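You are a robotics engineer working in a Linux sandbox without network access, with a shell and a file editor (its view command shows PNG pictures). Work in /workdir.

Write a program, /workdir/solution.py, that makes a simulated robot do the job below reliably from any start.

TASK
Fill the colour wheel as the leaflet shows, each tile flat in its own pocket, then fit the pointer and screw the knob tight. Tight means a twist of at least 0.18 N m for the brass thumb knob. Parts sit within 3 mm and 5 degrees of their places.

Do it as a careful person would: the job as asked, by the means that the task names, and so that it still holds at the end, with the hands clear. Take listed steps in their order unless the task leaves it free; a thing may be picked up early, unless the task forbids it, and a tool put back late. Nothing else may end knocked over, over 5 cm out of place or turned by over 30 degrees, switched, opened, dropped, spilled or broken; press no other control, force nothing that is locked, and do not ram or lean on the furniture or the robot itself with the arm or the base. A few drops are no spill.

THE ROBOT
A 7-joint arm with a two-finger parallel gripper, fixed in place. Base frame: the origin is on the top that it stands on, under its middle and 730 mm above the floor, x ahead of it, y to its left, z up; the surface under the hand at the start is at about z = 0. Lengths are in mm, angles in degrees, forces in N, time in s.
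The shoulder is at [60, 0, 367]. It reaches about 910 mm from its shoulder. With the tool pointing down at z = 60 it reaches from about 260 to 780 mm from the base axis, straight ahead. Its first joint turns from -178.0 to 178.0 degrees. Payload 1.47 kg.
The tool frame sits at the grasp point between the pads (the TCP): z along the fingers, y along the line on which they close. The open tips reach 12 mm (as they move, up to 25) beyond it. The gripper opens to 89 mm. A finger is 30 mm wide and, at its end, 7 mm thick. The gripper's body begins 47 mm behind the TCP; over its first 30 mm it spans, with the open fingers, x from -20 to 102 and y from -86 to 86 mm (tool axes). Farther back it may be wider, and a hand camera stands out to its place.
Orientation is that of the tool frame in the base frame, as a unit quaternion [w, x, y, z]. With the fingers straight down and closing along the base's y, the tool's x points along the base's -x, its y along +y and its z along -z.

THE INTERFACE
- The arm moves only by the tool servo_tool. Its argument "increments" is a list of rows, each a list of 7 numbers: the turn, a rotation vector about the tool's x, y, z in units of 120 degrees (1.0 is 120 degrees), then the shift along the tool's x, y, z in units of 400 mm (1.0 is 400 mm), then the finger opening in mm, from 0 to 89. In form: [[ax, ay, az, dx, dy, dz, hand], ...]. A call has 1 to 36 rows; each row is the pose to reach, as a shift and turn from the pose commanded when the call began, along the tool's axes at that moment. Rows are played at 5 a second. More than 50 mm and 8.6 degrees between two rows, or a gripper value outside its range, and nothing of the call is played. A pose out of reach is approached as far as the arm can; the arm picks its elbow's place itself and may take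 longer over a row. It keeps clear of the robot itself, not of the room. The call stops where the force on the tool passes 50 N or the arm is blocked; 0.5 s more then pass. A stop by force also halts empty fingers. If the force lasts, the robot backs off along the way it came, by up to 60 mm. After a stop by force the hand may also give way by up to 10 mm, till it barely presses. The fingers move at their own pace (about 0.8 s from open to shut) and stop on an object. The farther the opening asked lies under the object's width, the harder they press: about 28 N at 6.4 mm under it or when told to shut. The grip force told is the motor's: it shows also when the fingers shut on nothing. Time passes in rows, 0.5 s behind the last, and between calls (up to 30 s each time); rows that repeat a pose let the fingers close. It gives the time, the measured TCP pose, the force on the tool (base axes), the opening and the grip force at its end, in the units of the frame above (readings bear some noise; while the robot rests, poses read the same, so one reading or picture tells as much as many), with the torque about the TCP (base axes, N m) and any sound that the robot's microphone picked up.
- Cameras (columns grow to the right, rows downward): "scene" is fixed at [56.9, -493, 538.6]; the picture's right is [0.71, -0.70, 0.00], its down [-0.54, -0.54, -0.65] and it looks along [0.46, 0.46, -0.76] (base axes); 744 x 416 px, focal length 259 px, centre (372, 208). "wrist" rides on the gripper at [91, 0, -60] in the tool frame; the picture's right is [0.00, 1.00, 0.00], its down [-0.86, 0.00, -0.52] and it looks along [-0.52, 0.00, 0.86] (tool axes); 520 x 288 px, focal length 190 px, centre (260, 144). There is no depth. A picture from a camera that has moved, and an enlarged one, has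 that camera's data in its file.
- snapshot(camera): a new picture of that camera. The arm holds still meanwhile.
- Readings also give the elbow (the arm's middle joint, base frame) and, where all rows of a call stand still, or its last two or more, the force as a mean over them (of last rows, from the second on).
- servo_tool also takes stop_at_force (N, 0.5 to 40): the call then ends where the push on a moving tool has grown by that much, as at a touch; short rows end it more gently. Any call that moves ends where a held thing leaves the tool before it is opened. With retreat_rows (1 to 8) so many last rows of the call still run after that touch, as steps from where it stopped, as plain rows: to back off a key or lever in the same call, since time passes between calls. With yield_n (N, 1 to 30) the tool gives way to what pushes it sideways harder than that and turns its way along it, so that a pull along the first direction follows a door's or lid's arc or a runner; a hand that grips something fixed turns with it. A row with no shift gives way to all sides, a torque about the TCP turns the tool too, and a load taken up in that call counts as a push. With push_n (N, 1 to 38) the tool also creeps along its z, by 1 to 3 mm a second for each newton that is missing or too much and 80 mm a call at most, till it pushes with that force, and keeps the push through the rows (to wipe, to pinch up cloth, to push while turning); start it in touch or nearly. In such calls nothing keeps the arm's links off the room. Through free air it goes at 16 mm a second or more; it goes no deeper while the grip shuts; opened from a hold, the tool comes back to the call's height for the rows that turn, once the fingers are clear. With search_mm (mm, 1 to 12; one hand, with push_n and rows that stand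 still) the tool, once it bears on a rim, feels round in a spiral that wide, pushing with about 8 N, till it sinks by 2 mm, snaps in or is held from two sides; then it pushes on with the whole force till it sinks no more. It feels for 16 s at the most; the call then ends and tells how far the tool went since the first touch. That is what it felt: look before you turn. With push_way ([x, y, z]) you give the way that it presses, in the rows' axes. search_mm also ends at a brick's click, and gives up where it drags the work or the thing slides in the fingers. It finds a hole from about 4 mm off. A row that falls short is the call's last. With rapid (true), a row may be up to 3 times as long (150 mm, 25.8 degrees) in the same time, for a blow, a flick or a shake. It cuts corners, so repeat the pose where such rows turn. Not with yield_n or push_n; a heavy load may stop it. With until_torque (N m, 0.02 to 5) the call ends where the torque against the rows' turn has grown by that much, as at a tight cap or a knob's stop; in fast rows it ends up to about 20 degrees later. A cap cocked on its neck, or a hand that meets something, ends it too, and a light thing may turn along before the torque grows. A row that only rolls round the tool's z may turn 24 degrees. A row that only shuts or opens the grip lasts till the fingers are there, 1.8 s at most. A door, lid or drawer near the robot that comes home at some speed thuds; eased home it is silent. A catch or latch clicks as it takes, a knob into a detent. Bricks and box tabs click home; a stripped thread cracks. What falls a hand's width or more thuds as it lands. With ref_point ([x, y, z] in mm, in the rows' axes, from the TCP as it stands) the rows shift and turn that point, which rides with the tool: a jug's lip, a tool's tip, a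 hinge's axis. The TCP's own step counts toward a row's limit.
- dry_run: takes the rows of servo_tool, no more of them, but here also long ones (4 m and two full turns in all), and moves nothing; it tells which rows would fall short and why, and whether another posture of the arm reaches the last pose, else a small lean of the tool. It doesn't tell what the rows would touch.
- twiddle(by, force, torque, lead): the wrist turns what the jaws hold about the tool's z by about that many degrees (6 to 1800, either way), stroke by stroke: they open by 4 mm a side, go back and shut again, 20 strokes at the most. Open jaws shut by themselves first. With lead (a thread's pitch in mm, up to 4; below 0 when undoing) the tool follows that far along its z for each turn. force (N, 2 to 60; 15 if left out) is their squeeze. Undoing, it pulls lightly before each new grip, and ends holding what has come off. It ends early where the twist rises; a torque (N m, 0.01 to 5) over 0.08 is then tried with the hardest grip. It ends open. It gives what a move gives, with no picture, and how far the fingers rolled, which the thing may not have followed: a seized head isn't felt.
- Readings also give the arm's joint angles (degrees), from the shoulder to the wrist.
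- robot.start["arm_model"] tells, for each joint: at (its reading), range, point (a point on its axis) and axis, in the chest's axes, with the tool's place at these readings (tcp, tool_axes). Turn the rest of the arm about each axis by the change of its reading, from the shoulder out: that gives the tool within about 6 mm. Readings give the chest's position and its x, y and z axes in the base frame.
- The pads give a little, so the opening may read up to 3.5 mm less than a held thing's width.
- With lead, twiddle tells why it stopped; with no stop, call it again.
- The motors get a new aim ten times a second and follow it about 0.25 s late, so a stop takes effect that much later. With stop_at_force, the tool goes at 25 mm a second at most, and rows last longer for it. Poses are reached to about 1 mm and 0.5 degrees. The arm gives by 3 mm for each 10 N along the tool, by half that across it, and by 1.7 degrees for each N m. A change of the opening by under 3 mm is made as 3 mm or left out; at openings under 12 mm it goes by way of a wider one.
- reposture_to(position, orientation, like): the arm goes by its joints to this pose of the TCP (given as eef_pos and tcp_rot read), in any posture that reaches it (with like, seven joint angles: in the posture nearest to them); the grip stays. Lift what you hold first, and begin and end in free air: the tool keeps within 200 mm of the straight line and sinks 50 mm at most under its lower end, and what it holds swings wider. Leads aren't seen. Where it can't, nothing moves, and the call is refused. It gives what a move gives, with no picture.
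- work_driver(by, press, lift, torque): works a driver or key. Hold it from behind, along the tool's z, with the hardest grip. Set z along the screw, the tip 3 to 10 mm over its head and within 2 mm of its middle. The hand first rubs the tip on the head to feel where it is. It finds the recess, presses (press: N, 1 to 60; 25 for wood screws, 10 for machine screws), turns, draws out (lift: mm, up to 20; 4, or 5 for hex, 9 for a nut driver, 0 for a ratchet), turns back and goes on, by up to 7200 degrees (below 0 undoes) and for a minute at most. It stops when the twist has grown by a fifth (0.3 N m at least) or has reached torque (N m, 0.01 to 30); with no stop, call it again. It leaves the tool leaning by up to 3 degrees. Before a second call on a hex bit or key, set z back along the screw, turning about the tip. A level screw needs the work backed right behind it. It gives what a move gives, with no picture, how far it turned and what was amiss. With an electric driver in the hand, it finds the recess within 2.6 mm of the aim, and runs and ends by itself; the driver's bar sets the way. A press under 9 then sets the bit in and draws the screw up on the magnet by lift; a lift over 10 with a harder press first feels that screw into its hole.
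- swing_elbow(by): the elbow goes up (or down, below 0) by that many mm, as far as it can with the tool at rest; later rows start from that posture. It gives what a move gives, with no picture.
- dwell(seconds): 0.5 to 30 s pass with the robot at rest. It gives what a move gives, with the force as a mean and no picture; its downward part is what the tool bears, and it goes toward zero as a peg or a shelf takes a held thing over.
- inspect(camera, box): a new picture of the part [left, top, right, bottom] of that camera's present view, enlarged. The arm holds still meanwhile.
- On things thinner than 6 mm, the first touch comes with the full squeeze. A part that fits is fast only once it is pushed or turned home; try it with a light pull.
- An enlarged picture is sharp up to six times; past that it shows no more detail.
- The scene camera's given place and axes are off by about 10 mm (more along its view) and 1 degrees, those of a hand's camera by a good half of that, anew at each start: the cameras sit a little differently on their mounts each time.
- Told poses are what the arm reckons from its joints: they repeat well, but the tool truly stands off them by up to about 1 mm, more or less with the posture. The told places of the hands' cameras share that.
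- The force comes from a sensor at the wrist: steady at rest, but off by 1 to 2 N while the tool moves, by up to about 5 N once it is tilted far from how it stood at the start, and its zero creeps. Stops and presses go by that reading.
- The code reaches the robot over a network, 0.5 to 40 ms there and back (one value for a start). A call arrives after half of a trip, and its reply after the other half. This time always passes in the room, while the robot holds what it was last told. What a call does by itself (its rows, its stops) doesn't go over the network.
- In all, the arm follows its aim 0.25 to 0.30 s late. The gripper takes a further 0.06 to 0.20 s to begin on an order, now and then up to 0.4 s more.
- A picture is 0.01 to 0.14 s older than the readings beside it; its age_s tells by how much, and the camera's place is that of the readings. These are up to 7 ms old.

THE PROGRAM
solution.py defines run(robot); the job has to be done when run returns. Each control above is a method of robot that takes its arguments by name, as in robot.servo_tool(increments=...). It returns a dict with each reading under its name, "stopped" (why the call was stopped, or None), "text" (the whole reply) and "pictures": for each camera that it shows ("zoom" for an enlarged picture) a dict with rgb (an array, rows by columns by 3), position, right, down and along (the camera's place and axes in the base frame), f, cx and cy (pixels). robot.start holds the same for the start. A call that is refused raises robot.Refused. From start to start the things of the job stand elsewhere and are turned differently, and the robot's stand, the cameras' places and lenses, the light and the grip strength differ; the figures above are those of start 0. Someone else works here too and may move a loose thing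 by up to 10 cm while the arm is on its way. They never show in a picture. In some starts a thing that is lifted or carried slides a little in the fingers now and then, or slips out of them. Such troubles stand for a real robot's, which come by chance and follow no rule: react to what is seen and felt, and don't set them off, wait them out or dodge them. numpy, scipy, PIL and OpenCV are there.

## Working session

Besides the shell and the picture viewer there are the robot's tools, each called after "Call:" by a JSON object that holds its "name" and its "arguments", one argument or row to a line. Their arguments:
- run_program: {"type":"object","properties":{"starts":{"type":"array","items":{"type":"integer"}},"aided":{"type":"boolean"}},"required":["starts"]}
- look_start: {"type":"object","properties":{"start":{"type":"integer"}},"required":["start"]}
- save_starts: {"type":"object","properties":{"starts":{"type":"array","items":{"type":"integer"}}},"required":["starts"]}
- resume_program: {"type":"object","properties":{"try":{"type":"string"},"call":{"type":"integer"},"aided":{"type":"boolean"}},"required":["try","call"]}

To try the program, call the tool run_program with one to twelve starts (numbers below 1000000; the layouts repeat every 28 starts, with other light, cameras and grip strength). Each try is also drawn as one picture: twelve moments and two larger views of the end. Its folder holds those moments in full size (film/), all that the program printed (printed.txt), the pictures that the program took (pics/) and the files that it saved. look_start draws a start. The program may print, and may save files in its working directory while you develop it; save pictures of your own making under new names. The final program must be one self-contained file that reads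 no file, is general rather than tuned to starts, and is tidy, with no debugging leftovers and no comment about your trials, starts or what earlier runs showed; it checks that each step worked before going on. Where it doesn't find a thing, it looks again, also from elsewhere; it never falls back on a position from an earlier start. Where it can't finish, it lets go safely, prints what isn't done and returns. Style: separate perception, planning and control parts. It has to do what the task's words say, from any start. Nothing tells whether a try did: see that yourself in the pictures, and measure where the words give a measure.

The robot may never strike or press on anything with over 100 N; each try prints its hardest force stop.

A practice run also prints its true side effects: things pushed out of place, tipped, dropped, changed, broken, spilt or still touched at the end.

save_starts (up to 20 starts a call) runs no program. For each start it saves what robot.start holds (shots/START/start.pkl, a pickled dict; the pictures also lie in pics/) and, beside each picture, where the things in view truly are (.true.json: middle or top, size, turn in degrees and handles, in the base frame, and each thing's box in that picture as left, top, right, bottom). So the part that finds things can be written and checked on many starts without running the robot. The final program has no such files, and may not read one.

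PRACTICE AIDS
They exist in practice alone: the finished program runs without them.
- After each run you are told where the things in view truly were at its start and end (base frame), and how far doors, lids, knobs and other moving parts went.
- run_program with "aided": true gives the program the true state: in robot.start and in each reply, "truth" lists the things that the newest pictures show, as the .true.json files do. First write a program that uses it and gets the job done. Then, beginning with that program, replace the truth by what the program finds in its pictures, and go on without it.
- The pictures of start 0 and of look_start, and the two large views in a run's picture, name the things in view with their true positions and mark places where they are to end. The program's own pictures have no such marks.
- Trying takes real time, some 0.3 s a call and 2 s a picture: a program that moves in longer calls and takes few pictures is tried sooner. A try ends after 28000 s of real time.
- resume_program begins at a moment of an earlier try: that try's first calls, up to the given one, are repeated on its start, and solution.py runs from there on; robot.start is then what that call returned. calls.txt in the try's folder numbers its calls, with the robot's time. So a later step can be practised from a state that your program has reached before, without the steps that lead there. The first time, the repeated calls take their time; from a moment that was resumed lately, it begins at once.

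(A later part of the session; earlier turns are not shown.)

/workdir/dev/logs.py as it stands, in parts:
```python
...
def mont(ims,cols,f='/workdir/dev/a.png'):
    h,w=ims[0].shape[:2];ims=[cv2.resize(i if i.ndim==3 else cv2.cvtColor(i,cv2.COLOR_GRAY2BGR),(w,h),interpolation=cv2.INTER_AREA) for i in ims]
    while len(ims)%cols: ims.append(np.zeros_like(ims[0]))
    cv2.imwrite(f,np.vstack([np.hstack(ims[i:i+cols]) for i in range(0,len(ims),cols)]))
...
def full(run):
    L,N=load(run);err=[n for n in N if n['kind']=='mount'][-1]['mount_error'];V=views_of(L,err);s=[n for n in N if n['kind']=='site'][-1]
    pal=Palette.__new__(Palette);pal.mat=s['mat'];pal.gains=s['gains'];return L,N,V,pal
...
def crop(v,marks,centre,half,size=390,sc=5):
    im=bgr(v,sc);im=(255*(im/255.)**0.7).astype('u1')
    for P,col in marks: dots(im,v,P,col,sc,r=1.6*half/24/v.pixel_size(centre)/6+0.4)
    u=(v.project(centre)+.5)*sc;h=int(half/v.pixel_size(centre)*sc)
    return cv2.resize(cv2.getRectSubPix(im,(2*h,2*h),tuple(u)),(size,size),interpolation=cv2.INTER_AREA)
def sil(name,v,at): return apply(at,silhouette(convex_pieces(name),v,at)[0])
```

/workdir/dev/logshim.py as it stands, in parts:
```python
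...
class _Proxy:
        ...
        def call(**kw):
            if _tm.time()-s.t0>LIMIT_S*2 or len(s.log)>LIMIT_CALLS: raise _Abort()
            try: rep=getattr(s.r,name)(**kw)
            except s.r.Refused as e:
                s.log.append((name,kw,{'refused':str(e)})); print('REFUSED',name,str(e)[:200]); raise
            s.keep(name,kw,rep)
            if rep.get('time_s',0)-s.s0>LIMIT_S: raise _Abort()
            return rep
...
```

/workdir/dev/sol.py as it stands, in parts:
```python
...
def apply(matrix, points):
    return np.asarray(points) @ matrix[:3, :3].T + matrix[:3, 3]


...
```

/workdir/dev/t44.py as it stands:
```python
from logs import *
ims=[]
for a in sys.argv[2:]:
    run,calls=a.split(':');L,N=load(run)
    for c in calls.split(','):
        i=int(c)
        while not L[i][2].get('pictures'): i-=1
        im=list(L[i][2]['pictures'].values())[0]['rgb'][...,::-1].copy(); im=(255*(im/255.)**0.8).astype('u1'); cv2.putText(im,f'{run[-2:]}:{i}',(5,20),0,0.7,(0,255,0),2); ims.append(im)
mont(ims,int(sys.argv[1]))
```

Call:
{"name": "run_program", "arguments": {
  "starts": [1,12,29,3,24,6]
}}

```text
start 1: the program ran to its end; ended at 527 s after 210 calls; force stops 0; side effects: none; picture: runs/024_start1/film.png
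truly, at the start (base frame, mm): colour wheel base middle [310.0, 55.0, 51.0], turned -90.0 degrees; yellow tile middle [177.0, 361.0, 25.0], turned -162.0 degrees; yellow orange tile middle [355.0, -236.0, 25.0], turned -97.0 degrees; orange tile middle [90.0, 410.0, 13.0], turned 134.0 degrees; red orange tile middle [355.0, 440.0, 25.0], turned -90.0 degrees; red tile middle [271.0, 250.0, 25.0], turned -88.0 degrees; red violet tile middle [428.0, -177.0, 25.0], turned -173.0 degrees; violet tile middle [122.0, 254.0, 21.0], turned -47.0 degrees; blue violet tile middle [355.0, 533.0, 13.0], turned -9.0 degrees; blue tile middle [271.0, 347.0, 25.0], turned -76.0 degrees; blue green tile middle [458.0, -316.0, 25.0], turned 82.0 degrees; green tile middle [188.0, -331.0, 25.0], turned -99.0 degrees; yellow green tile middle [283.0, -398.0, 21.0], turned -115.0 degrees; yellow tint tile middle [267.0, -235.0, 25.0], turned -103.0 degrees; orange tint tile middle [350.0, 250.0, 25.0], turned -103.0 degrees; red tint tile middle [184.0, -235.0, 25.0], turned -90.0 degrees
truly, at the end (base frame, mm): colour wheel base middle [308.0, 54.0, 51.0], turned -90.0 degrees; yellow tile middle [177.0, 361.0, 25.0], turned -162.0 degrees; yellow orange tile middle [355.0, -236.0, 25.0], turned -97.0 degrees; orange tile middle [90.0, 410.0, 13.0], turned 134.0 degrees; red orange tile middle [355.0, 440.0, 25.0], turned -90.0 degrees; red tile middle [271.0, 250.0, 25.0], turned -88.0 degrees; red violet tile middle [428.0, -177.0, 25.0], turned -173.0 degrees; violet tile middle [121.0, 254.0, 21.0], turned -46.0 degrees; blue violet tile middle [355.0, 533.0, 13.0], turned -9.0 degrees; blue tile middle [271.0, 347.0, 25.0], turned -76.0 degrees; blue green tile middle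 [458.0, -316.0, 25.0], turned 82.0 degrees; green tile middle [188.0, -331.0, 25.0], turned -99.0 degrees; yellow green tile middle [283.0, -399.0, 21.0], turned -115.0 degrees; yellow tint tile middle [267.0, -235.0, 25.0], turned -103.0 degrees; orange tint tile middle [350.0, 250.0, 25.0], turned -103.0 degrees; red tint tile middle [184.0, -235.0, 25.0], turned -90.0 degrees
40 setback: the outline of the pointer is unclear
48 setback: the outline of the pointer is unclear
83 setback: the outline of the knob is unclear
154 h 5.169844261315376 J7 16.9
156 tw ['fingers rolled: 90.0'] 301.7 101.8 4.3
159 pull 0 True 1.2 0.0 27.6
200 tight True
208 ['pointer']
210 calls 211 real 613 cpu 48

start 12: the program ran to its end; ended at 485 s after 182 calls; force stops 0; side effects: none; picture: runs/024_start12/film.png
truly, at the start (base frame, mm): colour wheel base middle [310.0, 255.0, 51.0], turned -90.0 degrees; yellow tile middle [103.0, 346.0, 13.0], turned 27.0 degrees; yellow orange tile middle [456.0, -118.0, 25.0], turned -117.0 degrees; orange tile middle [91.0, 598.0, 13.0], turned -67.0 degrees; red orange tile middle [305.0, 732.0, 13.0], turned -70.0 degrees; red tile middle [271.0, 450.0, 25.0], turned -88.0 degrees; red violet tile middle [271.0, 62.0, 25.0], turned -76.0 degrees; violet tile middle [88.0, 475.0, 13.0], turned -178.0 degrees; blue violet tile middle [271.0, 641.0, 25.0], turned -87.0 degrees; blue tile middle [271.0, 547.0, 25.0], turned -76.0 degrees; blue green tile middle [368.0, -159.0, 25.0], turned -64.0 degrees; green tile middle [188.0, -131.0, 25.0], turned -99.0 degrees; yellow green tile middle [363.0, -49.0, 25.0], turned -149.0 degrees; yellow tint tile middle [266.0, -35.0, 25.0], turned -103.0 degrees; orange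 tint tile middle [350.0, 450.0, 25.0], turned -103.0 degrees; red tint tile middle [184.0, -35.0, 25.0], turned -90.0 degrees
truly, at the end (base frame, mm): colour wheel base middle [311.0, 249.0, 51.0], turned -90.0 degrees; yellow tile middle [103.0, 346.0, 13.0], turned 27.0 degrees; orange tile middle [91.0, 598.0, 13.0], turned -67.0 degrees; red orange tile middle [305.0, 732.0, 13.0], turned -70.0 degrees; red tile middle [271.0, 450.0, 25.0], turned -88.0 degrees; red violet tile middle [271.0, 62.0, 25.0], turned -76.0 degrees; violet tile middle [88.0, 475.0, 13.0], turned -178.0 degrees; blue violet tile middle [271.0, 641.0, 25.0], turned -87.0 degrees; blue tile middle [271.0, 547.0, 25.0], turned -76.0 degrees; green tile middle [188.0, -131.0, 25.0], turned -99.0 degrees; yellow green tile middle [363.0, -49.0, 25.0], turned -149.0 degrees; yellow tint tile middle [266.0, -35.0, 25.0], turned -103.0 degrees; orange tint tile middle [350.0, 450.0, 25.0], turned -103.0 degrees; red tint tile middle [184.0, -35.0, 25.0], turned -90.0 degrees; violet tint tile middle [356.0, 637.0, 25.0], turned -94.0 degrees; blue tint tile middle [183.0, 61.0, 25.0], turned -78.0 degrees
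126 h -0.4060201248205395 J7 2.3
128 tw ['fingers rolled: 90.0'] 260.4 91.6 -2.8
131 pull 0 True 0.7 0.8 27.5
172 tight True
180 ['pointer', 'knob']
182 calls 183 real 585 cpu 40

start 29: the program ran to its end; ended at 442 s after 157 calls; force stops 0; side effects: none; picture: runs/024_start29/film.png
truly, at the start (base frame, mm): colour wheel base middle [310.0, 55.0, 51.0], turned -90.0 degrees; yellow tile middle [177.0, 361.0, 25.0], turned -162.0 degrees; yellow orange tile middle [355.0, -236.0, 25.0], turned -97.0 degrees; orange tile middle [90.0, 410.0, 13.0], turned 134.0 degrees; red orange tile middle [355.0, 440.0, 25.0], turned -90.0 degrees; red tile middle [271.0, 250.0, 25.0], turned -88.0 degrees; red violet tile middle [428.0, -177.0, 25.0], turned -173.0 degrees; violet tile middle [122.0, 254.0, 21.0], turned -47.0 degrees; blue violet tile middle [355.0, 533.0, 13.0], turned -9.0 degrees; blue tile middle [271.0, 347.0, 25.0], turned -76.0 degrees; blue green tile middle [458.0, -316.0, 25.0], turned 82.0 degrees; green tile middle [188.0, -331.0, 25.0], turned -99.0 degrees; yellow green tile middle [283.0, -398.0, 21.0], turned -115.0 degrees; yellow tint tile middle [267.0, -235.0, 25.0], turned -103.0 degrees; orange tint tile middle [350.0, 250.0, 25.0], turned -103.0 degrees; red tint tile middle [184.0, -235.0, 25.0], turned -90.0 degrees
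truly, at the end (base frame, mm): colour wheel base middle [303.0, 50.0, 51.0], turned -93.0 degrees; yellow tile middle [177.0, 361.0, 25.0], turned -162.0 degrees; yellow orange tile middle [355.0, -236.0, 25.0], turned -97.0 degrees; orange tile middle [90.0, 410.0, 13.0], turned 134.0 degrees; red orange tile middle [355.0, 440.0, 25.0], turned -90.0 degrees; red tile middle [271.0, 250.0, 25.0], turned -88.0 degrees; red violet tile middle [428.0, -177.0, 25.0], turned -173.0 degrees; violet tile middle [121.0, 254.0, 21.0], turned -46.0 degrees; blue violet tile middle [355.0, 533.0, 13.0], turned -9.0 degrees; blue tile middle [271.0, 347.0, 25.0], turned -76.0 degrees; blue green tile middle [458.0, -316.0, 25.0], turned 82.0 degrees; green tile middle [188.0, -331.0, 25.0], turned -99.0 degrees; yellow green tile middle [283.0, -399.0, 21.0], turned -115.0 degrees; yellow tint tile middle [267.0, -235.0, 25.0], turned -103.0 degrees; orange tint tile middle [350.0, 250.0, 25.0], turned -103.0 degrees; red tint tile middle [184.0, -235.0, 25.0], turned -90.0 degrees
105 h 1.593173265261047 J7 -8.3
107 tw ['fingers rolled: 90.0'] 221.1 77.4 1.3
110 pull 0 True 0.9 0.1 27.6
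151 tight True
155 ['pointer', 'knob']
157 calls 158 real 555 cpu 33

start 3: the program ran to its end; ended at 441 s after 169 calls; force stops 0; side effects: none; picture: runs/024_start3/film.png
truly, at the start (base frame, mm): colour wheel base middle [310.0, 255.0, 51.0], turned -90.0 degrees; yellow tile middle [117.0, 301.0, 20.0], turned -152.0 degrees; yellow orange tile middle [390.0, -28.0, 25.0], turned -65.0 degrees; orange tile middle [105.0, 525.0, 13.0], turned 36.0 degrees; red orange tile middle [355.0, 640.0, 25.0], turned -90.0 degrees; red tile middle [271.0, 450.0, 25.0], turned -88.0 degrees; red violet tile middle [271.0, 62.0, 25.0], turned -76.0 degrees; violet tile middle [214.0, 681.0, 25.0], turned 99.0 degrees; blue violet tile middle [393.0, 718.0, 19.0], turned -173.0 degrees; blue tile middle [271.0, 590.0, 25.0], turned -107.0 degrees; blue green tile middle [432.0, -196.0, 21.0], turned 8.0 degrees; green tile middle [188.0, -131.0, 25.0], turned -99.0 degrees; yellow green tile middle [283.0, -164.0, 25.0], turned -66.0 degrees; yellow tint tile middle [477.0, -24.0, 25.0], turned -73.0 degrees; orange tint tile middle [350.0, 450.0, 25.0], turned -103.0 degrees; red tint tile middle [184.0, -35.0, 25.0], turned -90.0 degrees
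truly, at the end (base frame, mm): colour wheel base middle [356.0, 254.0, 51.0], turned -90.0 degrees; yellow tile middle [116.0, 301.0, 19.0], turned -152.0 degrees; orange tile middle [105.0, 525.0, 13.0], turned 36.0 degrees; red orange tile middle [355.0, 640.0, 25.0], turned -90.0 degrees; red tile middle [271.0, 450.0, 25.0], turned -88.0 degrees; red violet tile middle [271.0, 62.0, 25.0], turned -76.0 degrees; violet tile middle [214.0, 681.0, 25.0], turned 99.0 degrees; blue violet tile middle [393.0, 719.0, 18.0], turned -174.0 degrees; blue tile middle [271.0, 590.0, 25.0], turned -107.0 degrees; green tile middle [188.0, -131.0, 25.0], turned -99.0 degrees; orange tint tile middle [350.0, 450.0, 25.0], turned -103.0 degrees; red tint tile middle [184.0, -35.0, 25.0], turned -90.0 degrees; violet tint tile middle [350.0, 545.0, 25.0], turned -91.0 degrees; blue tint tile middle [183.0, 61.0, 25.0], turned -78.0 degrees; green tint tile middle [351.0, 60.0, 25.0], turned -86.0 degrees; double pointer middle [357.0, 254.0, 71.0], turned -89.0 degrees
14 setback: the views of the wheel disagree
112 h 6.491429240887118 J7 11.3
114 tw ['fingers rolled: 90.0'] 213.9 98.4 6.0
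117 pull 0 True 0.6 0.0 27.8
158 tight True
167 ['pointer', 'knob']
169 calls 170 real 528 cpu 31

start 24: the program ran to its end; ended at 486 s after 187 calls; force stops 0; side effects: none; picture: runs/024_start24/film.png
truly, at the start (base frame, mm): colour wheel base middle [310.0, 255.0, 51.0], turned -90.0 degrees; yellow tile middle [124.0, 339.0, 21.0], turned 90.0 degrees; yellow orange tile middle [425.0, -86.0, 25.0], turned -95.0 degrees; orange tile middle [193.0, 605.0, 25.0], turned 9.0 degrees; red orange tile middle [344.0, 575.0, 25.0], turned -94.0 degrees; red tile middle [271.0, 450.0, 25.0], turned -88.0 degrees; red violet tile middle [271.0, 62.0, 25.0], turned -76.0 degrees; violet tile middle [88.0, 528.0, 13.0], turned 52.0 degrees; blue violet tile middle [271.0, 641.0, 25.0], turned -87.0 degrees; blue tile middle [271.0, 547.0, 25.0], turned -76.0 degrees; blue green tile middle [271.0, -131.0, 25.0], turned -98.0 degrees; green tile middle [188.0, -131.0, 25.0], turned -99.0 degrees; yellow green tile middle [356.0, -118.0, 25.0], turned 83.0 degrees; yellow tint tile middle [266.0, -35.0, 25.0], turned -103.0 degrees; orange tint tile middle [350.0, 450.0, 25.0], turned -103.0 degrees; red tint tile middle [184.0, -35.0, 25.0], turned -90.0 degrees
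truly, at the end (base frame, mm): colour wheel base middle [311.0, 254.0, 51.0], turned -90.0 degrees; yellow tile middle [123.0, 339.0, 21.0], turned 90.0 degrees; yellow orange tile middle [425.0, -86.0, 25.0], turned -95.0 degrees; orange tile middle [193.0, 605.0, 25.0], turned 9.0 degrees; red orange tile middle [344.0, 575.0, 25.0], turned -94.0 degrees; red tile middle [271.0, 450.0, 25.0], turned -88.0 degrees; red violet tile middle [271.0, 62.0, 25.0], turned -76.0 degrees; violet tile middle [88.0, 528.0, 13.0], turned 52.0 degrees; blue violet tile middle [271.0, 641.0, 25.0], turned -87.0 degrees; blue tile middle [271.0, 547.0, 25.0], turned -76.0 degrees; blue green tile middle [271.0, -131.0, 25.0], turned -98.0 degrees; yellow green tile middle [356.0, -118.0, 25.0], turned 83.0 degrees; yellow tint tile middle [266.0, -35.0, 25.0], turned -103.0 degrees; orange tint tile middle [350.0, 450.0, 25.0], turned -103.0 degrees; red tint tile middle [184.0, -35.0, 25.0], turned -90.0 degrees; violet tint tile middle [437.0, 702.0, 23.0], turned 20.0 degrees
63 setback: the outline of the knob is unclear
97 setback: the knob is no longer where it was
125 h 6.607205662906434 J7 6.7
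127 tw ['fingers rolled: 90.0'] 242.4 96.7 6.1
130 pull 0 False -0.2 3.8 27.6
133 tw ['fingers rolled: 90.0'] 263.9 127.4 5.0
136 pull 1 True 0.5 0.4 28.0
177 tight True
185 ['pointer', 'knob']
187 calls 188 real 598 cpu 39

start 6: the program ran to its end; ended at 386 s after 131 calls; force stops 0; side effects: none; picture: runs/024_start6/film.png
truly, at the start (base frame, mm): colour wheel base middle [310.0, 255.0, 51.0], turned -90.0 degrees; yellow tile middle [103.0, 665.0, 18.0], turned -151.0 degrees; yellow orange tile middle [407.0, 19.0, 25.0], turned 30.0 degrees; orange tile middle [155.0, 574.0, 25.0], turned -64.0 degrees; red orange tile middle [262.0, 739.0, 13.0], turned 36.0 degrees; red tile middle [271.0, 450.0, 25.0], turned -88.0 degrees; red violet tile middle [271.0, 62.0, 25.0], turned -76.0 degrees; violet tile middle [125.0, 249.0, 21.0], turned 79.0 degrees; blue violet tile middle [364.0, 707.0, 21.0], turned -17.0 degrees; blue tile middle [271.0, 547.0, 25.0], turned -76.0 degrees; blue green tile middle [271.0, -131.0, 25.0], turned -98.0 degrees; green tile middle [188.0, -131.0, 25.0], turned -99.0 degrees; yellow green tile middle [365.0, -142.0, 25.0], turned 2.0 degrees; yellow tint tile middle [266.0, -35.0, 25.0], turned -103.0 degrees; orange tint tile middle [350.0, 450.0, 25.0], turned -103.0 degrees; red tint tile middle [184.0, -35.0, 25.0], turned -90.0 degrees
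truly, at the end (base frame, mm): colour wheel base middle [308.0, 260.0, 51.0], turned -91.0 degrees; yellow tile middle [103.0, 665.0, 18.0], turned -151.0 degrees; yellow orange tile middle [407.0, 19.0, 25.0], turned 30.0 degrees; orange tile middle [155.0, 574.0, 25.0], turned -64.0 degrees; red orange tile middle [262.0, 739.0, 13.0], turned 36.0 degrees; red tile middle [271.0, 450.0, 25.0], turned -88.0 degrees; red violet tile middle [271.0, 62.0, 25.0], turned -76.0 degrees; violet tile middle [124.0, 249.0, 21.0], turned 81.0 degrees; blue violet tile middle [364.0, 708.0, 21.0], turned -15.0 degrees; blue tile middle [271.0, 547.0, 25.0], turned -76.0 degrees; green tile middle [188.0, -131.0, 25.0], turned -99.0 degrees; yellow tint tile middle [266.0, -35.0, 25.0], turned -103.0 degrees; orange tint tile middle [350.0, 450.0, 25.0], turned -103.0 degrees; red tint tile middle [184.0, -35.0, 25.0], turned -90.0 degrees; violet tint tile middle [350.0, 545.0, 25.0], turned -91.0 degrees; blue tint tile middle [183.0, 61.0, 25.0], turned -78.0 degrees
75 h 0.5522776469442832 J7 18.9
77 tw ['fingers rolled: 90.0'] 157.9 107.6 0.9
80 pull 0 True 0.4 0.0 27.6
121 tight True
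129 ['pointer', 'knob']
131 calls 132 real 476 cpu 25
```

```bash
cd /workdir; for s in 12 29 6 1; do echo == $s; grep -v "survey\|mount\| wheel \[" runs/024_start$s/trace.txt | cut -c1-150 | awk '/grip pointer/{f=1} f' | grep -v "twiddle\|let go\|weigh"; done
```

```text
== 12
39 t69  grip pointer pitch 0.00 [ 55. 661.  44.  34.  -0.  -0.] [ 46. 356.  91.  44.  -0.  -0.]
41 t73  pre [-1.35  0.35  0.31  0.08  0.33  0.31] 0.81
45 t82  held 1 [ 0.55 -0.02  0.08  0.    0.27  0.01] 0.94
48 t84  held 1 [ 0.87 -0.    0.07  0.    0.12  0.02] 0.90
51 t94  touch pointer [ 0.22 -0.22 -0.23 -0.02 -0.44 -0.34] 24.00
56 t98  seated pointer [ 0.14 -0.35  0.38  0.78 -0.32 -0.27] 0.87
56 t98 FITTED pointer
56 t98 ck error AttributeError("Can't get local object 'run.<locals>.thread'")
66 t120 measure knob 4 [487.42  11.     7.16] yaw -16.97 tilt 55.37 0.76
66 t120  grip knob pitch 90.00 [  1. 436.  34.   6.  21. -33.] STAGE
68 t127  pre [-0.79  0.59 -0.39 -0.12  0.03  0.16] 0.92
88 t169 measure knob 4 [432.02 411.68  17.67] yaw 16.63 tilt 47.41 0.82
88 t169  grip knob pitch 45.00 [ 46. 552.  44. -98.   2.  -2.] STAGE
90 t175  pre [-0.18  0.44 -0.32 -0.06 -0.04 -3.5 ] 1.00
110 t212 measure knob 4 [450.33 413.8   11.44] yaw 5.60 tilt 1.06 0.97
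110 t212  grip knob pitch 0.00 [ 47. 569.  40.  -1.  -0.   0.] [ 46. 356. 106.  -6.  -0.   0.]
112 t218  pre [-0.56 -0.62 -0.27  0.04  0.02  1.16] 1.00
116 t225  held 1 [-0.89 -0.88 -0.08  0.29 -0.34 -0.32] 0.86
120 t228  held 1 [ 0.07 -0.01  0.02 -0.14  0.17  1.14] 0.91
122 t232  touch knob [ 0.15  0.15 11.02  0.01  0.15  0.11] 27.50
124 t234  press 2.10
126 t253  search 9.30
126 t253 PRINT h -0.41 J7 2.30
128 t262 PRINT tw ['fingers rolled: 90.0'] 260.40 91.60 -2.80
131 t265 PRINT pull 0 True 0.70 0.80 27.50
135 t270 FITTED knob
135 t270 ck error AttributeError("Can't get local object 'run.<locals>.thread'")
172 t475 PRINT tight True
175 t478  seated pointer [-1.53 -0.94  0.25 -1.05 -0.06 -0.49] 0.89
176 t478  seated knob [ 0.02  0.58 -0.26  0.65  0.32 -7.79] 0.92
180 t483  seated knob [-0.74  0.53 -0.71  0.14  0.41 -0.3 ] 0.88
180 t483 review unfitted ['blue', 'red', 'yellow', 'green', 'violet', 'orange', 'red violet', 'red orange', 'yellow orange', 'yellow green', 'blue gre
180 t483 PRINT ['pointer', 'knob']
182 t485 PRINT calls 183 real 585 cpu 40
== 29
42 t78  grip pointer pitch 0.00 [ 43. 510.  45.  48.   3.   3.] [ 13. 256.  91.  78.  -0.  -0.]
44 t83  pre [-0.33  0.29  0.21 -0.05  0.31  0.21] 0.78
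48 t92  held 1 [ 1.01  0.13  0.05 -0.    0.02 -0.11] 0.96
51 t94  held 1 [ 0.52 -0.01  0.05 -0.    0.1  -0.  ] 0.94
53 t103  touch pointer [ 0.36 -0.48  0.46 -0.11 -0.19  0.23] 24.10
58 t108  seated pointer [-0.06  0.03  0.38  0.71 -0.04 -0.19] 0.89
58 t108 FITTED pointer
58 t108 ck error AttributeError("Can't get local object 'run.<locals>.thread'")
66 t125 measure knob 4 [ 493.49 -228.32    2.35] yaw 4.58 tilt 18.29 0.85
66 t125  grip knob pitch 15.00 [-27. 496.  32.  13.  -6.   1.] STAGE
68 t131  pre [-0.5  -0.43 -0.32 -0.02  0.06 -0.78] 0.86
88 t169 measure knob 4 [ 451.72 -243.94   11.64] yaw -6.53 tilt 1.65 0.94
88 t169  grip knob pitch 0.00 [-32. 462.  40. -45.  -0.   0.] [ 13. 255. 106.   8.  -0.  -0.]
90 t175  pre [-0.69  0.14 -0.29  0.02  0.04  1.66] 0.92
95 t186  held 1 [ 0.26  0.58 -0.07 -0.3  -0.11  0.55] 0.67
99 t190  held 1 [-0.15  0.3  -0.03 -0.03 -0.01  0.43] 0.91
101 t193  touch knob [-0.02 -0.97 10.8  -0.15 -0.04 -0.02] 27.60
103 t195  press 0.90
105 t214  search 8.30
105 t214 PRINT h 1.59 J7 -8.30
107 t222 PRINT tw ['fingers rolled: 90.0'] 221.10 77.40 1.30
110 t226 PRINT pull 0 True 0.90 0.10 27.60
114 t230 FITTED knob
114 t230 ck error AttributeError("Can't get local object 'run.<locals>.thread'")
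151 t438 PRINT tight True
154 t440  seated pointer [-1.74 -0.29  0.1  -0.24  0.06 -0.34] 0.82
155 t440  seated knob [ 0.22  0.02 -0.18  0.62  0.25  1.45] 0.75
155 t440 review unfitted ['blue', 'red', 'yellow', 'green', 'violet', 'orange', 'red violet', 'red orange', 'yellow orange', 'yellow green', 'blue gre
155 t440 PRINT ['pointer', 'knob']
157 t442 PRINT calls 158 real 555 cpu 33
== 6
33 t62  grip pointer pitch 0.00 [ 55. 662.  46.  35.  -0.  -0.] [ 46. 357.  91.  45.  -0.  -0.]
35 t66  pre [-1.37 -0.07  0.22  0.03  0.3   0.31] 0.68
39 t74  held 1 [ 0.97 -0.08  0.07 -0.    0.2  -0.34] 0.91
42 t76  held 1 [ 0.58  0.    0.07 -0.    0.31 -0.01] 0.91
44 t86  touch pointer [ 0.52  0.21 -0.19 -0.04 -0.14  0.26] 23.90
49 t90  seated pointer [-0.04  0.16  0.34  0.07  0.01  0.28] 0.77
49 t90 FITTED pointer
49 t90 ck error AttributeError("Can't get local object 'run.<locals>.thread'")
58 t107 measure knob 4 [477.59  29.16  12.03] yaw -3.55 tilt 0.76 0.95
58 t107  grip knob pitch 0.00 [  4. 419.  41.  62.  -0.  -0.] [ 46. 357. 106. -20.  -0.   0.]
60 t114  pre [ 0.34 -0.74 -0.17  0.02 -0.02  1.92] 0.96
65 t124  held 1 [-0.43 -1.1  -0.05  0.27 -0.09 -1.78] 0.72
69 t126  held 1 [ 0.09 -0.06 -0.01 -0.13  0.04 -1.15] 0.89
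71 t130  touch knob [ 0.08  0.14 10.76 -0.08  0.08 -0.02] 27.60
73 t132  press 1.90
75 t151  search 8.30
75 t151 PRINT h 0.55 J7 18.90
77 t159 PRINT tw ['fingers rolled: 90.0'] 157.90 107.60 0.90
80 t163 PRINT pull 0 True 0.40 0.00 27.60
84 t168 FITTED knob
84 t168 ck error AttributeError("Can't get local object 'run.<locals>.thread'")
121 t377 PRINT tight True
124 t379  seated pointer [-1.3  -0.03  0.25 -0.99 -0.07  0.14] 0.78
125 t379  seated knob [-0.07  0.5  -0.22  0.82  0.35  6.02] 0.92
129 t384  seated knob [-0.47  0.01 -0.25 -0.2   0.55  3.25] 0.93
129 t384 review unfitted ['blue', 'red', 'yellow', 'green', 'violet', 'orange', 'red violet', 'red orange', 'yellow orange', 'yellow green', 'blue gre
129 t384 PRINT ['pointer', 'knob']
131 t386 PRINT calls 132 real 476 cpu 25
== 1
56 t102  grip pointer pitch 0.00 [ 43. 510.  45.  48.  -0.  -0.] [ 13. 256.  91.  78.  -0.  -0.]
58 t107  pre [-1.31  0.53  0.23  0.05  0.28  0.06] 0.76
62 t115  held 1 [ 0.83  1.    0.04  0.   -0.04 -0.02] 0.93
65 t117  held 1 [ 0.71  0.1   0.05 -0.    0.13  0.03] 0.90
67 t124  touch pointer [ 0.01 -0.21  6.8  -0.01  0.09 -0.18] 23.90
72 t129  seated pointer [-0.38 -0.17  0.42 -0.07  0.08 -0.4 ] 0.85
72 t129 FITTED pointer
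72 t129 ck error AttributeError("Can't get local object 'run.<locals>.thread'")
83 t153 measure knob 4 [ 493.68 -228.71    3.84] yaw 7.33 tilt 22.23 0.48
83 t153 PRINT setback: the outline of the knob is unclear
85 t156 ck error AttributeError("Can't get local object 'run.<locals>.thread'")
94 t173 measure knob 4 [ 493.66 -228.41    3.19] yaw 6.81 tilt 21.73 0.60
94 t173  grip knob pitch 0.00 [-27. 499.  30.  34. -12.  18.] STAGE
96 t181  pre [-0.35  0.34 -0.15  0.01 -0.01  3.77] 0.93
115 t216 measure knob 4 [ 456.71 -237.9    12.19] yaw 5.75 tilt 6.09 0.65
115 t216  grip knob pitch 0.00 [-31. 463.  41. -83.   6.   0.] STAGE
117 t223  pre [ 1.15 -2.16 -0.28 -0.09  0.03 -5.12] 1.00
138 t267  untwist [-28.4 -13.3  -0.3 135.5  -0.1  58.  -89.9]
140 t270 measure knob 4 [ 454.74 -238.35   11.75] yaw 4.50 tilt 4.57 0.65
140 t270  grip knob pitch 0.00 [-31. 461.  40. -14.  -0.   0.] [ 12. 255. 106. -17.  -0.   0.]
142 t277  pre [ 0.98 -1.23 -0.3  -0.04  0.01 -2.06] 0.96
146 t285  held 1 [ 0.1   1.03 -0.05 -0.17 -0.14  1.27] 0.69
150 t288  held 1 [0.36 0.05 0.   0.18 0.14 0.47] 0.85
152 t292  touch knob [ 0.19  0.41 10.17 -0.06  0.07 -0.02] 27.60
154 t294  press 5.00
154 t294 PRINT h 5.17 J7 16.90
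156 t303 PRINT tw ['fingers rolled: 90.0'] 301.70 101.80 4.30
159 t307 PRINT pull 0 True 1.20 0.00 27.60
163 t312 FITTED knob
163 t312 ck error AttributeError("Can't get local object 'run.<locals>.thread'")
200 t518 PRINT tight True
203 t520  seated pointer [-0.14 -0.1   0.23 -0.23  0.02 -0.41] 0.94
204 t520  seated knob [ 0.24 -0.1  -0.22 -1.09  0.01  6.48] 0.92
208 t525  seated knob [-0.12 -0.31 -0.42  0.24  0.15 -6.2 ] 0.89
208 t525 review unfitted ['blue', 'red', 'yellow', 'green', 'violet', 'orange', 'red violet', 'red orange', 'yellow orange', 'yellow green', 'blue gre
208 t525 PRINT ['pointer']
210 t527 PRINT calls 211 real 613 cpu 48
```

```bash
cd /workdir/dev; cat logs.py; grep "measure\|PRINT" ../runs/024_start1/trace.txt | head -12; grep "measure\|PRINT\| pre" ../runs/024_start24/trace.txt | head -16; python t44.py 3 ../runs/024_start1:34,36,38,40,77,79,81,83,109,111,113,115
```

```text
import pickle,glob,sys,json,re
sys.path.insert(0,'/workdir/dev')
from sol import *
np.set_printoptions(precision=2,suppress=True,linewidth=170)
def load(run):
    d=glob.glob(f'/workdir/runs/*{run}')[-1] if not run.startswith('/') else run
    L=pickle.load(open(d+'/log.pkl','rb'));N=pickle.load(open(d+'/notes.pkl','rb'))
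    for n,k,r in L:
        for p in (r.get('pictures') or {}).values(): p['rgb']=cv2.imdecode(p['rgb'],1)
    return L,N
def tool_of(r): return pose(Rotation.from_quat(np.roll(r['tcp_rot'],-1)).as_matrix(),r['eef_pos'])
def views_of(L,err,tm=None):
    st=L[0][2];tm=inv(tool_of(st))@camera_pose(st['pictures']['wrist']) if tm is None else tm;out={};op=89
    for i,(n,k,r) in enumerate(L):
        op=r.get('opening',op)
        if 'eef_pos' in r: T=tool_of(r)
        if i and r.get('pictures'):
            p=list(r['pictures'].values())[0];c=camera_pose(p)
            out[i]=View(p,c) if k.get('camera')=='scene' else View(p,T@tm@err,T,op)
    return out
def bgr(v,sc=1):
    im=v.rgb[...,::-1].astype('u1').copy()
    return im if sc==1 else cv2.resize(im,None,fx=sc,fy=sc,interpolation=cv2.INTER_CUBIC)
def mont(ims,cols,f='/workdir/dev/a.png'):
    h,w=ims[0].shape[:2];ims=[cv2.resize(i if i.ndim==3 else cv2.cvtColor(i,cv2.COLOR_GRAY2BGR),(w,h),interpolation=cv2.INTER_AREA) for i in ims]
    while len(ims)%cols: ims.append(np.zeros_like(ims[0]))
    cv2.imwrite(f,np.vstack([np.hstack(ims[i:i+cols]) for i in range(0,len(ims),cols)]))
def truth(s):
    T={}
    for c in ('scene','wrist'):
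        for t in json.load(open(f'/workdir/shots/{s%28}/pics/000_{c}.true.json'))['things']: T[t['name'].removesuffix(' tile')]=t
    return T
def dots(im,v,P,col=(0,255,0),sc=1,r=0.8):
    for u in (v.project(P)+.5)*sc-.5:
        if abs(u).max()<1e4: cv2.circle(im,(int(u[0]*16),int(u[1]*16)),int(r*16),col,-1,cv2.LINE_AA,4)
    return im
def full(run):
    L,N=load(run);err=[n for n in N if n['kind']=='mount'][-1]['mount_error'];V=views_of(L,err);s=[n for n in N if n['kind']=='site'][-1]
    pal=Palette.__new__(Palette);pal.mat=s['mat'];pal.gains=s['gains'];return L,N,V,pal
def recal(run):
    L,N,V,pal=full(run);V=views_of(L,np.eye(4));views=[V[i] for i in sorted(V) if V[i].tool is not None][:5]
    e,w,s=calibrate_mount(views,[find_wheel(v) for v in views]);return L,N,views_of(L,e),pal
def crop(v,marks,centre,half,size=390,sc=5):
    im=bgr(v,sc);im=(255*(im/255.)**0.7).astype('u1')
    for P,col in marks: dots(im,v,P,col,sc,r=1.6*half/24/v.pixel_size(centre)/6+0.4)
    u=(v.project(centre)+.5)*sc;h=int(half/v.pixel_size(centre)*sc)
    return cv2.resize(cv2.getRectSubPix(im,(2*h,2*h),tuple(u)),(size,size),interpolation=cv2.INTER_AREA)
def sil(name,v,at): return apply(at,silhouette(convex_pieces(name),v,at)[0])
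36 t64 measure pointer 2 [434.64 345.47  20.09] yaw 90.81 tilt 1.36 0.61
38 t67 measure pointer 3 [434.69 345.75  20.3 ] yaw 90.88 tilt 11.18 0.57
40 t70 measure pointer 4 [435.26 346.63  20.74] yaw 91.23 tilt 0.29 0.53
40 t70 PRINT setback: the outline of the pointer is unclear
44 t78 measure pointer 2 [434.62 344.87  17.8 ] yaw 90.81 tilt 0.87 0.71
46 t83 measure pointer 3 [434.41 344.69  18.08] yaw 90.98 tilt 1.42 0.70
48 t86 measure pointer 4 [434.44 344.34  18.07] yaw 90.99 tilt 2.96 0.53
48 t86 PRINT setback: the outline of the pointer is unclear
52 t94 measure pointer 2 [436.23 345.78  22.62] yaw 90.57 tilt 6.20 0.61
54 t98 measure pointer 3 [434.65 344.45  18.51] yaw 90.86 tilt 0.90 0.63
56 t102 measure pointer 4 [434.62 345.5   18.63] yaw 90.91 tilt 0.24 0.62
83 t153 measure knob 4 [ 493.68 -228.71    3.84] yaw 7.33 tilt 22.23 0.48
29 t53 measure pointer 2 [436.14 546.52  21.36] yaw 90.30 tilt 0.92 0.82
32 t58 measure pointer 3 [436.33 545.55  18.23] yaw 90.48 tilt 5.01 0.70
34 t61 measure pointer 4 [436.26 545.72  18.16] yaw 90.44 tilt 1.05 0.76
36 t65  pre [-1.86 -0.25  0.35  0.01  0.31  0.13] 0.77
47 t80  press 0.00
63 t108 measure knob 4 [502.32 -96.01   0.65] yaw -12.44 tilt 12.12 0.48
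63 t108 PRINT setback: the outline of the knob is unclear
72 t128 measure knob 4 [492.64 -95.68  13.87] yaw -166.94 tilt 97.28 0.66
74 t134  pre [-1.13 -0.66 -0.17  0.01 -0.07 -0.36] 0.88
95 t178 measure knob 4 [429.61 418.4   11.76] yaw -9.42 tilt 2.91 0.90
97 t184  pre [ 0.08 -5.74  0.06 -0.02 -0.02  0.08] 0.10
97 t184 PRINT setback: the knob is no longer where it was
109 t206 measure knob 4 [422.96 387.97  11.52] yaw 2.37 tilt 1.30 0.73
111 t213  pre [ 0.34 -0.18 -0.   -0.   -0.    0.74] 0.96
123 t230  press 1.30
125 t235 PRINT h 6.61 J7 6.70Traceback (most recent call last):
  File "/workdir/dev/t44.py", line 4, in <module>
    run,calls=a.split(':');L,N=load(run)
                               ~~~~^^^^^
  File "/workdir/dev/logs.py", line 6, in load
    d=glob.glob(f'/workdir/runs/*{run}')[-1] if not run.startswith('/') else run
      ~~~~~~~~~~~~~~~~~~~~~~~~~~~~~~~~~~^^^^
IndexError: list index out of range
```

View /workdir/dev/a.png

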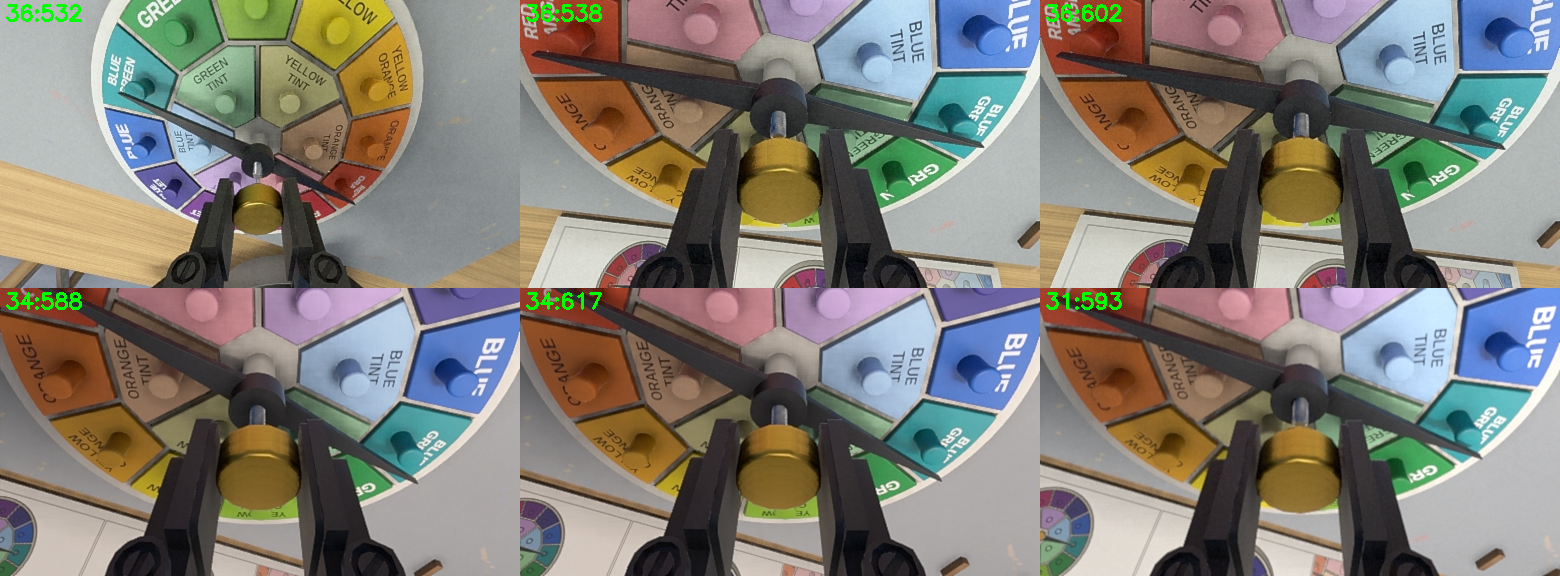

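```bash
cd /workdir/dev; cat > t47.py <<'EOF'
from logs import *
# t47.py run call...: views used by the measure note at that call, with outline
L,N,V,pal=full(sys.argv[1]);ims=[]
for c in map(int,sys.argv[2:]):
    n=[n for n in N if n['kind']=='measure' and n['call']==c][-1]
    idx=[i for i in sorted(V) if i<=c and L[i][0]=='inspect'][-4:]
    for i in idx:
        v=V[i];ims.append(crop(v,[(sil(n['name'],v,n['pose']),(0,255,0))],apply(n['pose'],(0,0,8)),{'pointer':110,'knob':28}.get(n['name'],50)))
mont(ims,4)
EOF
python t47.py 024_start1 40 83 115
```

```text
(no output)
```

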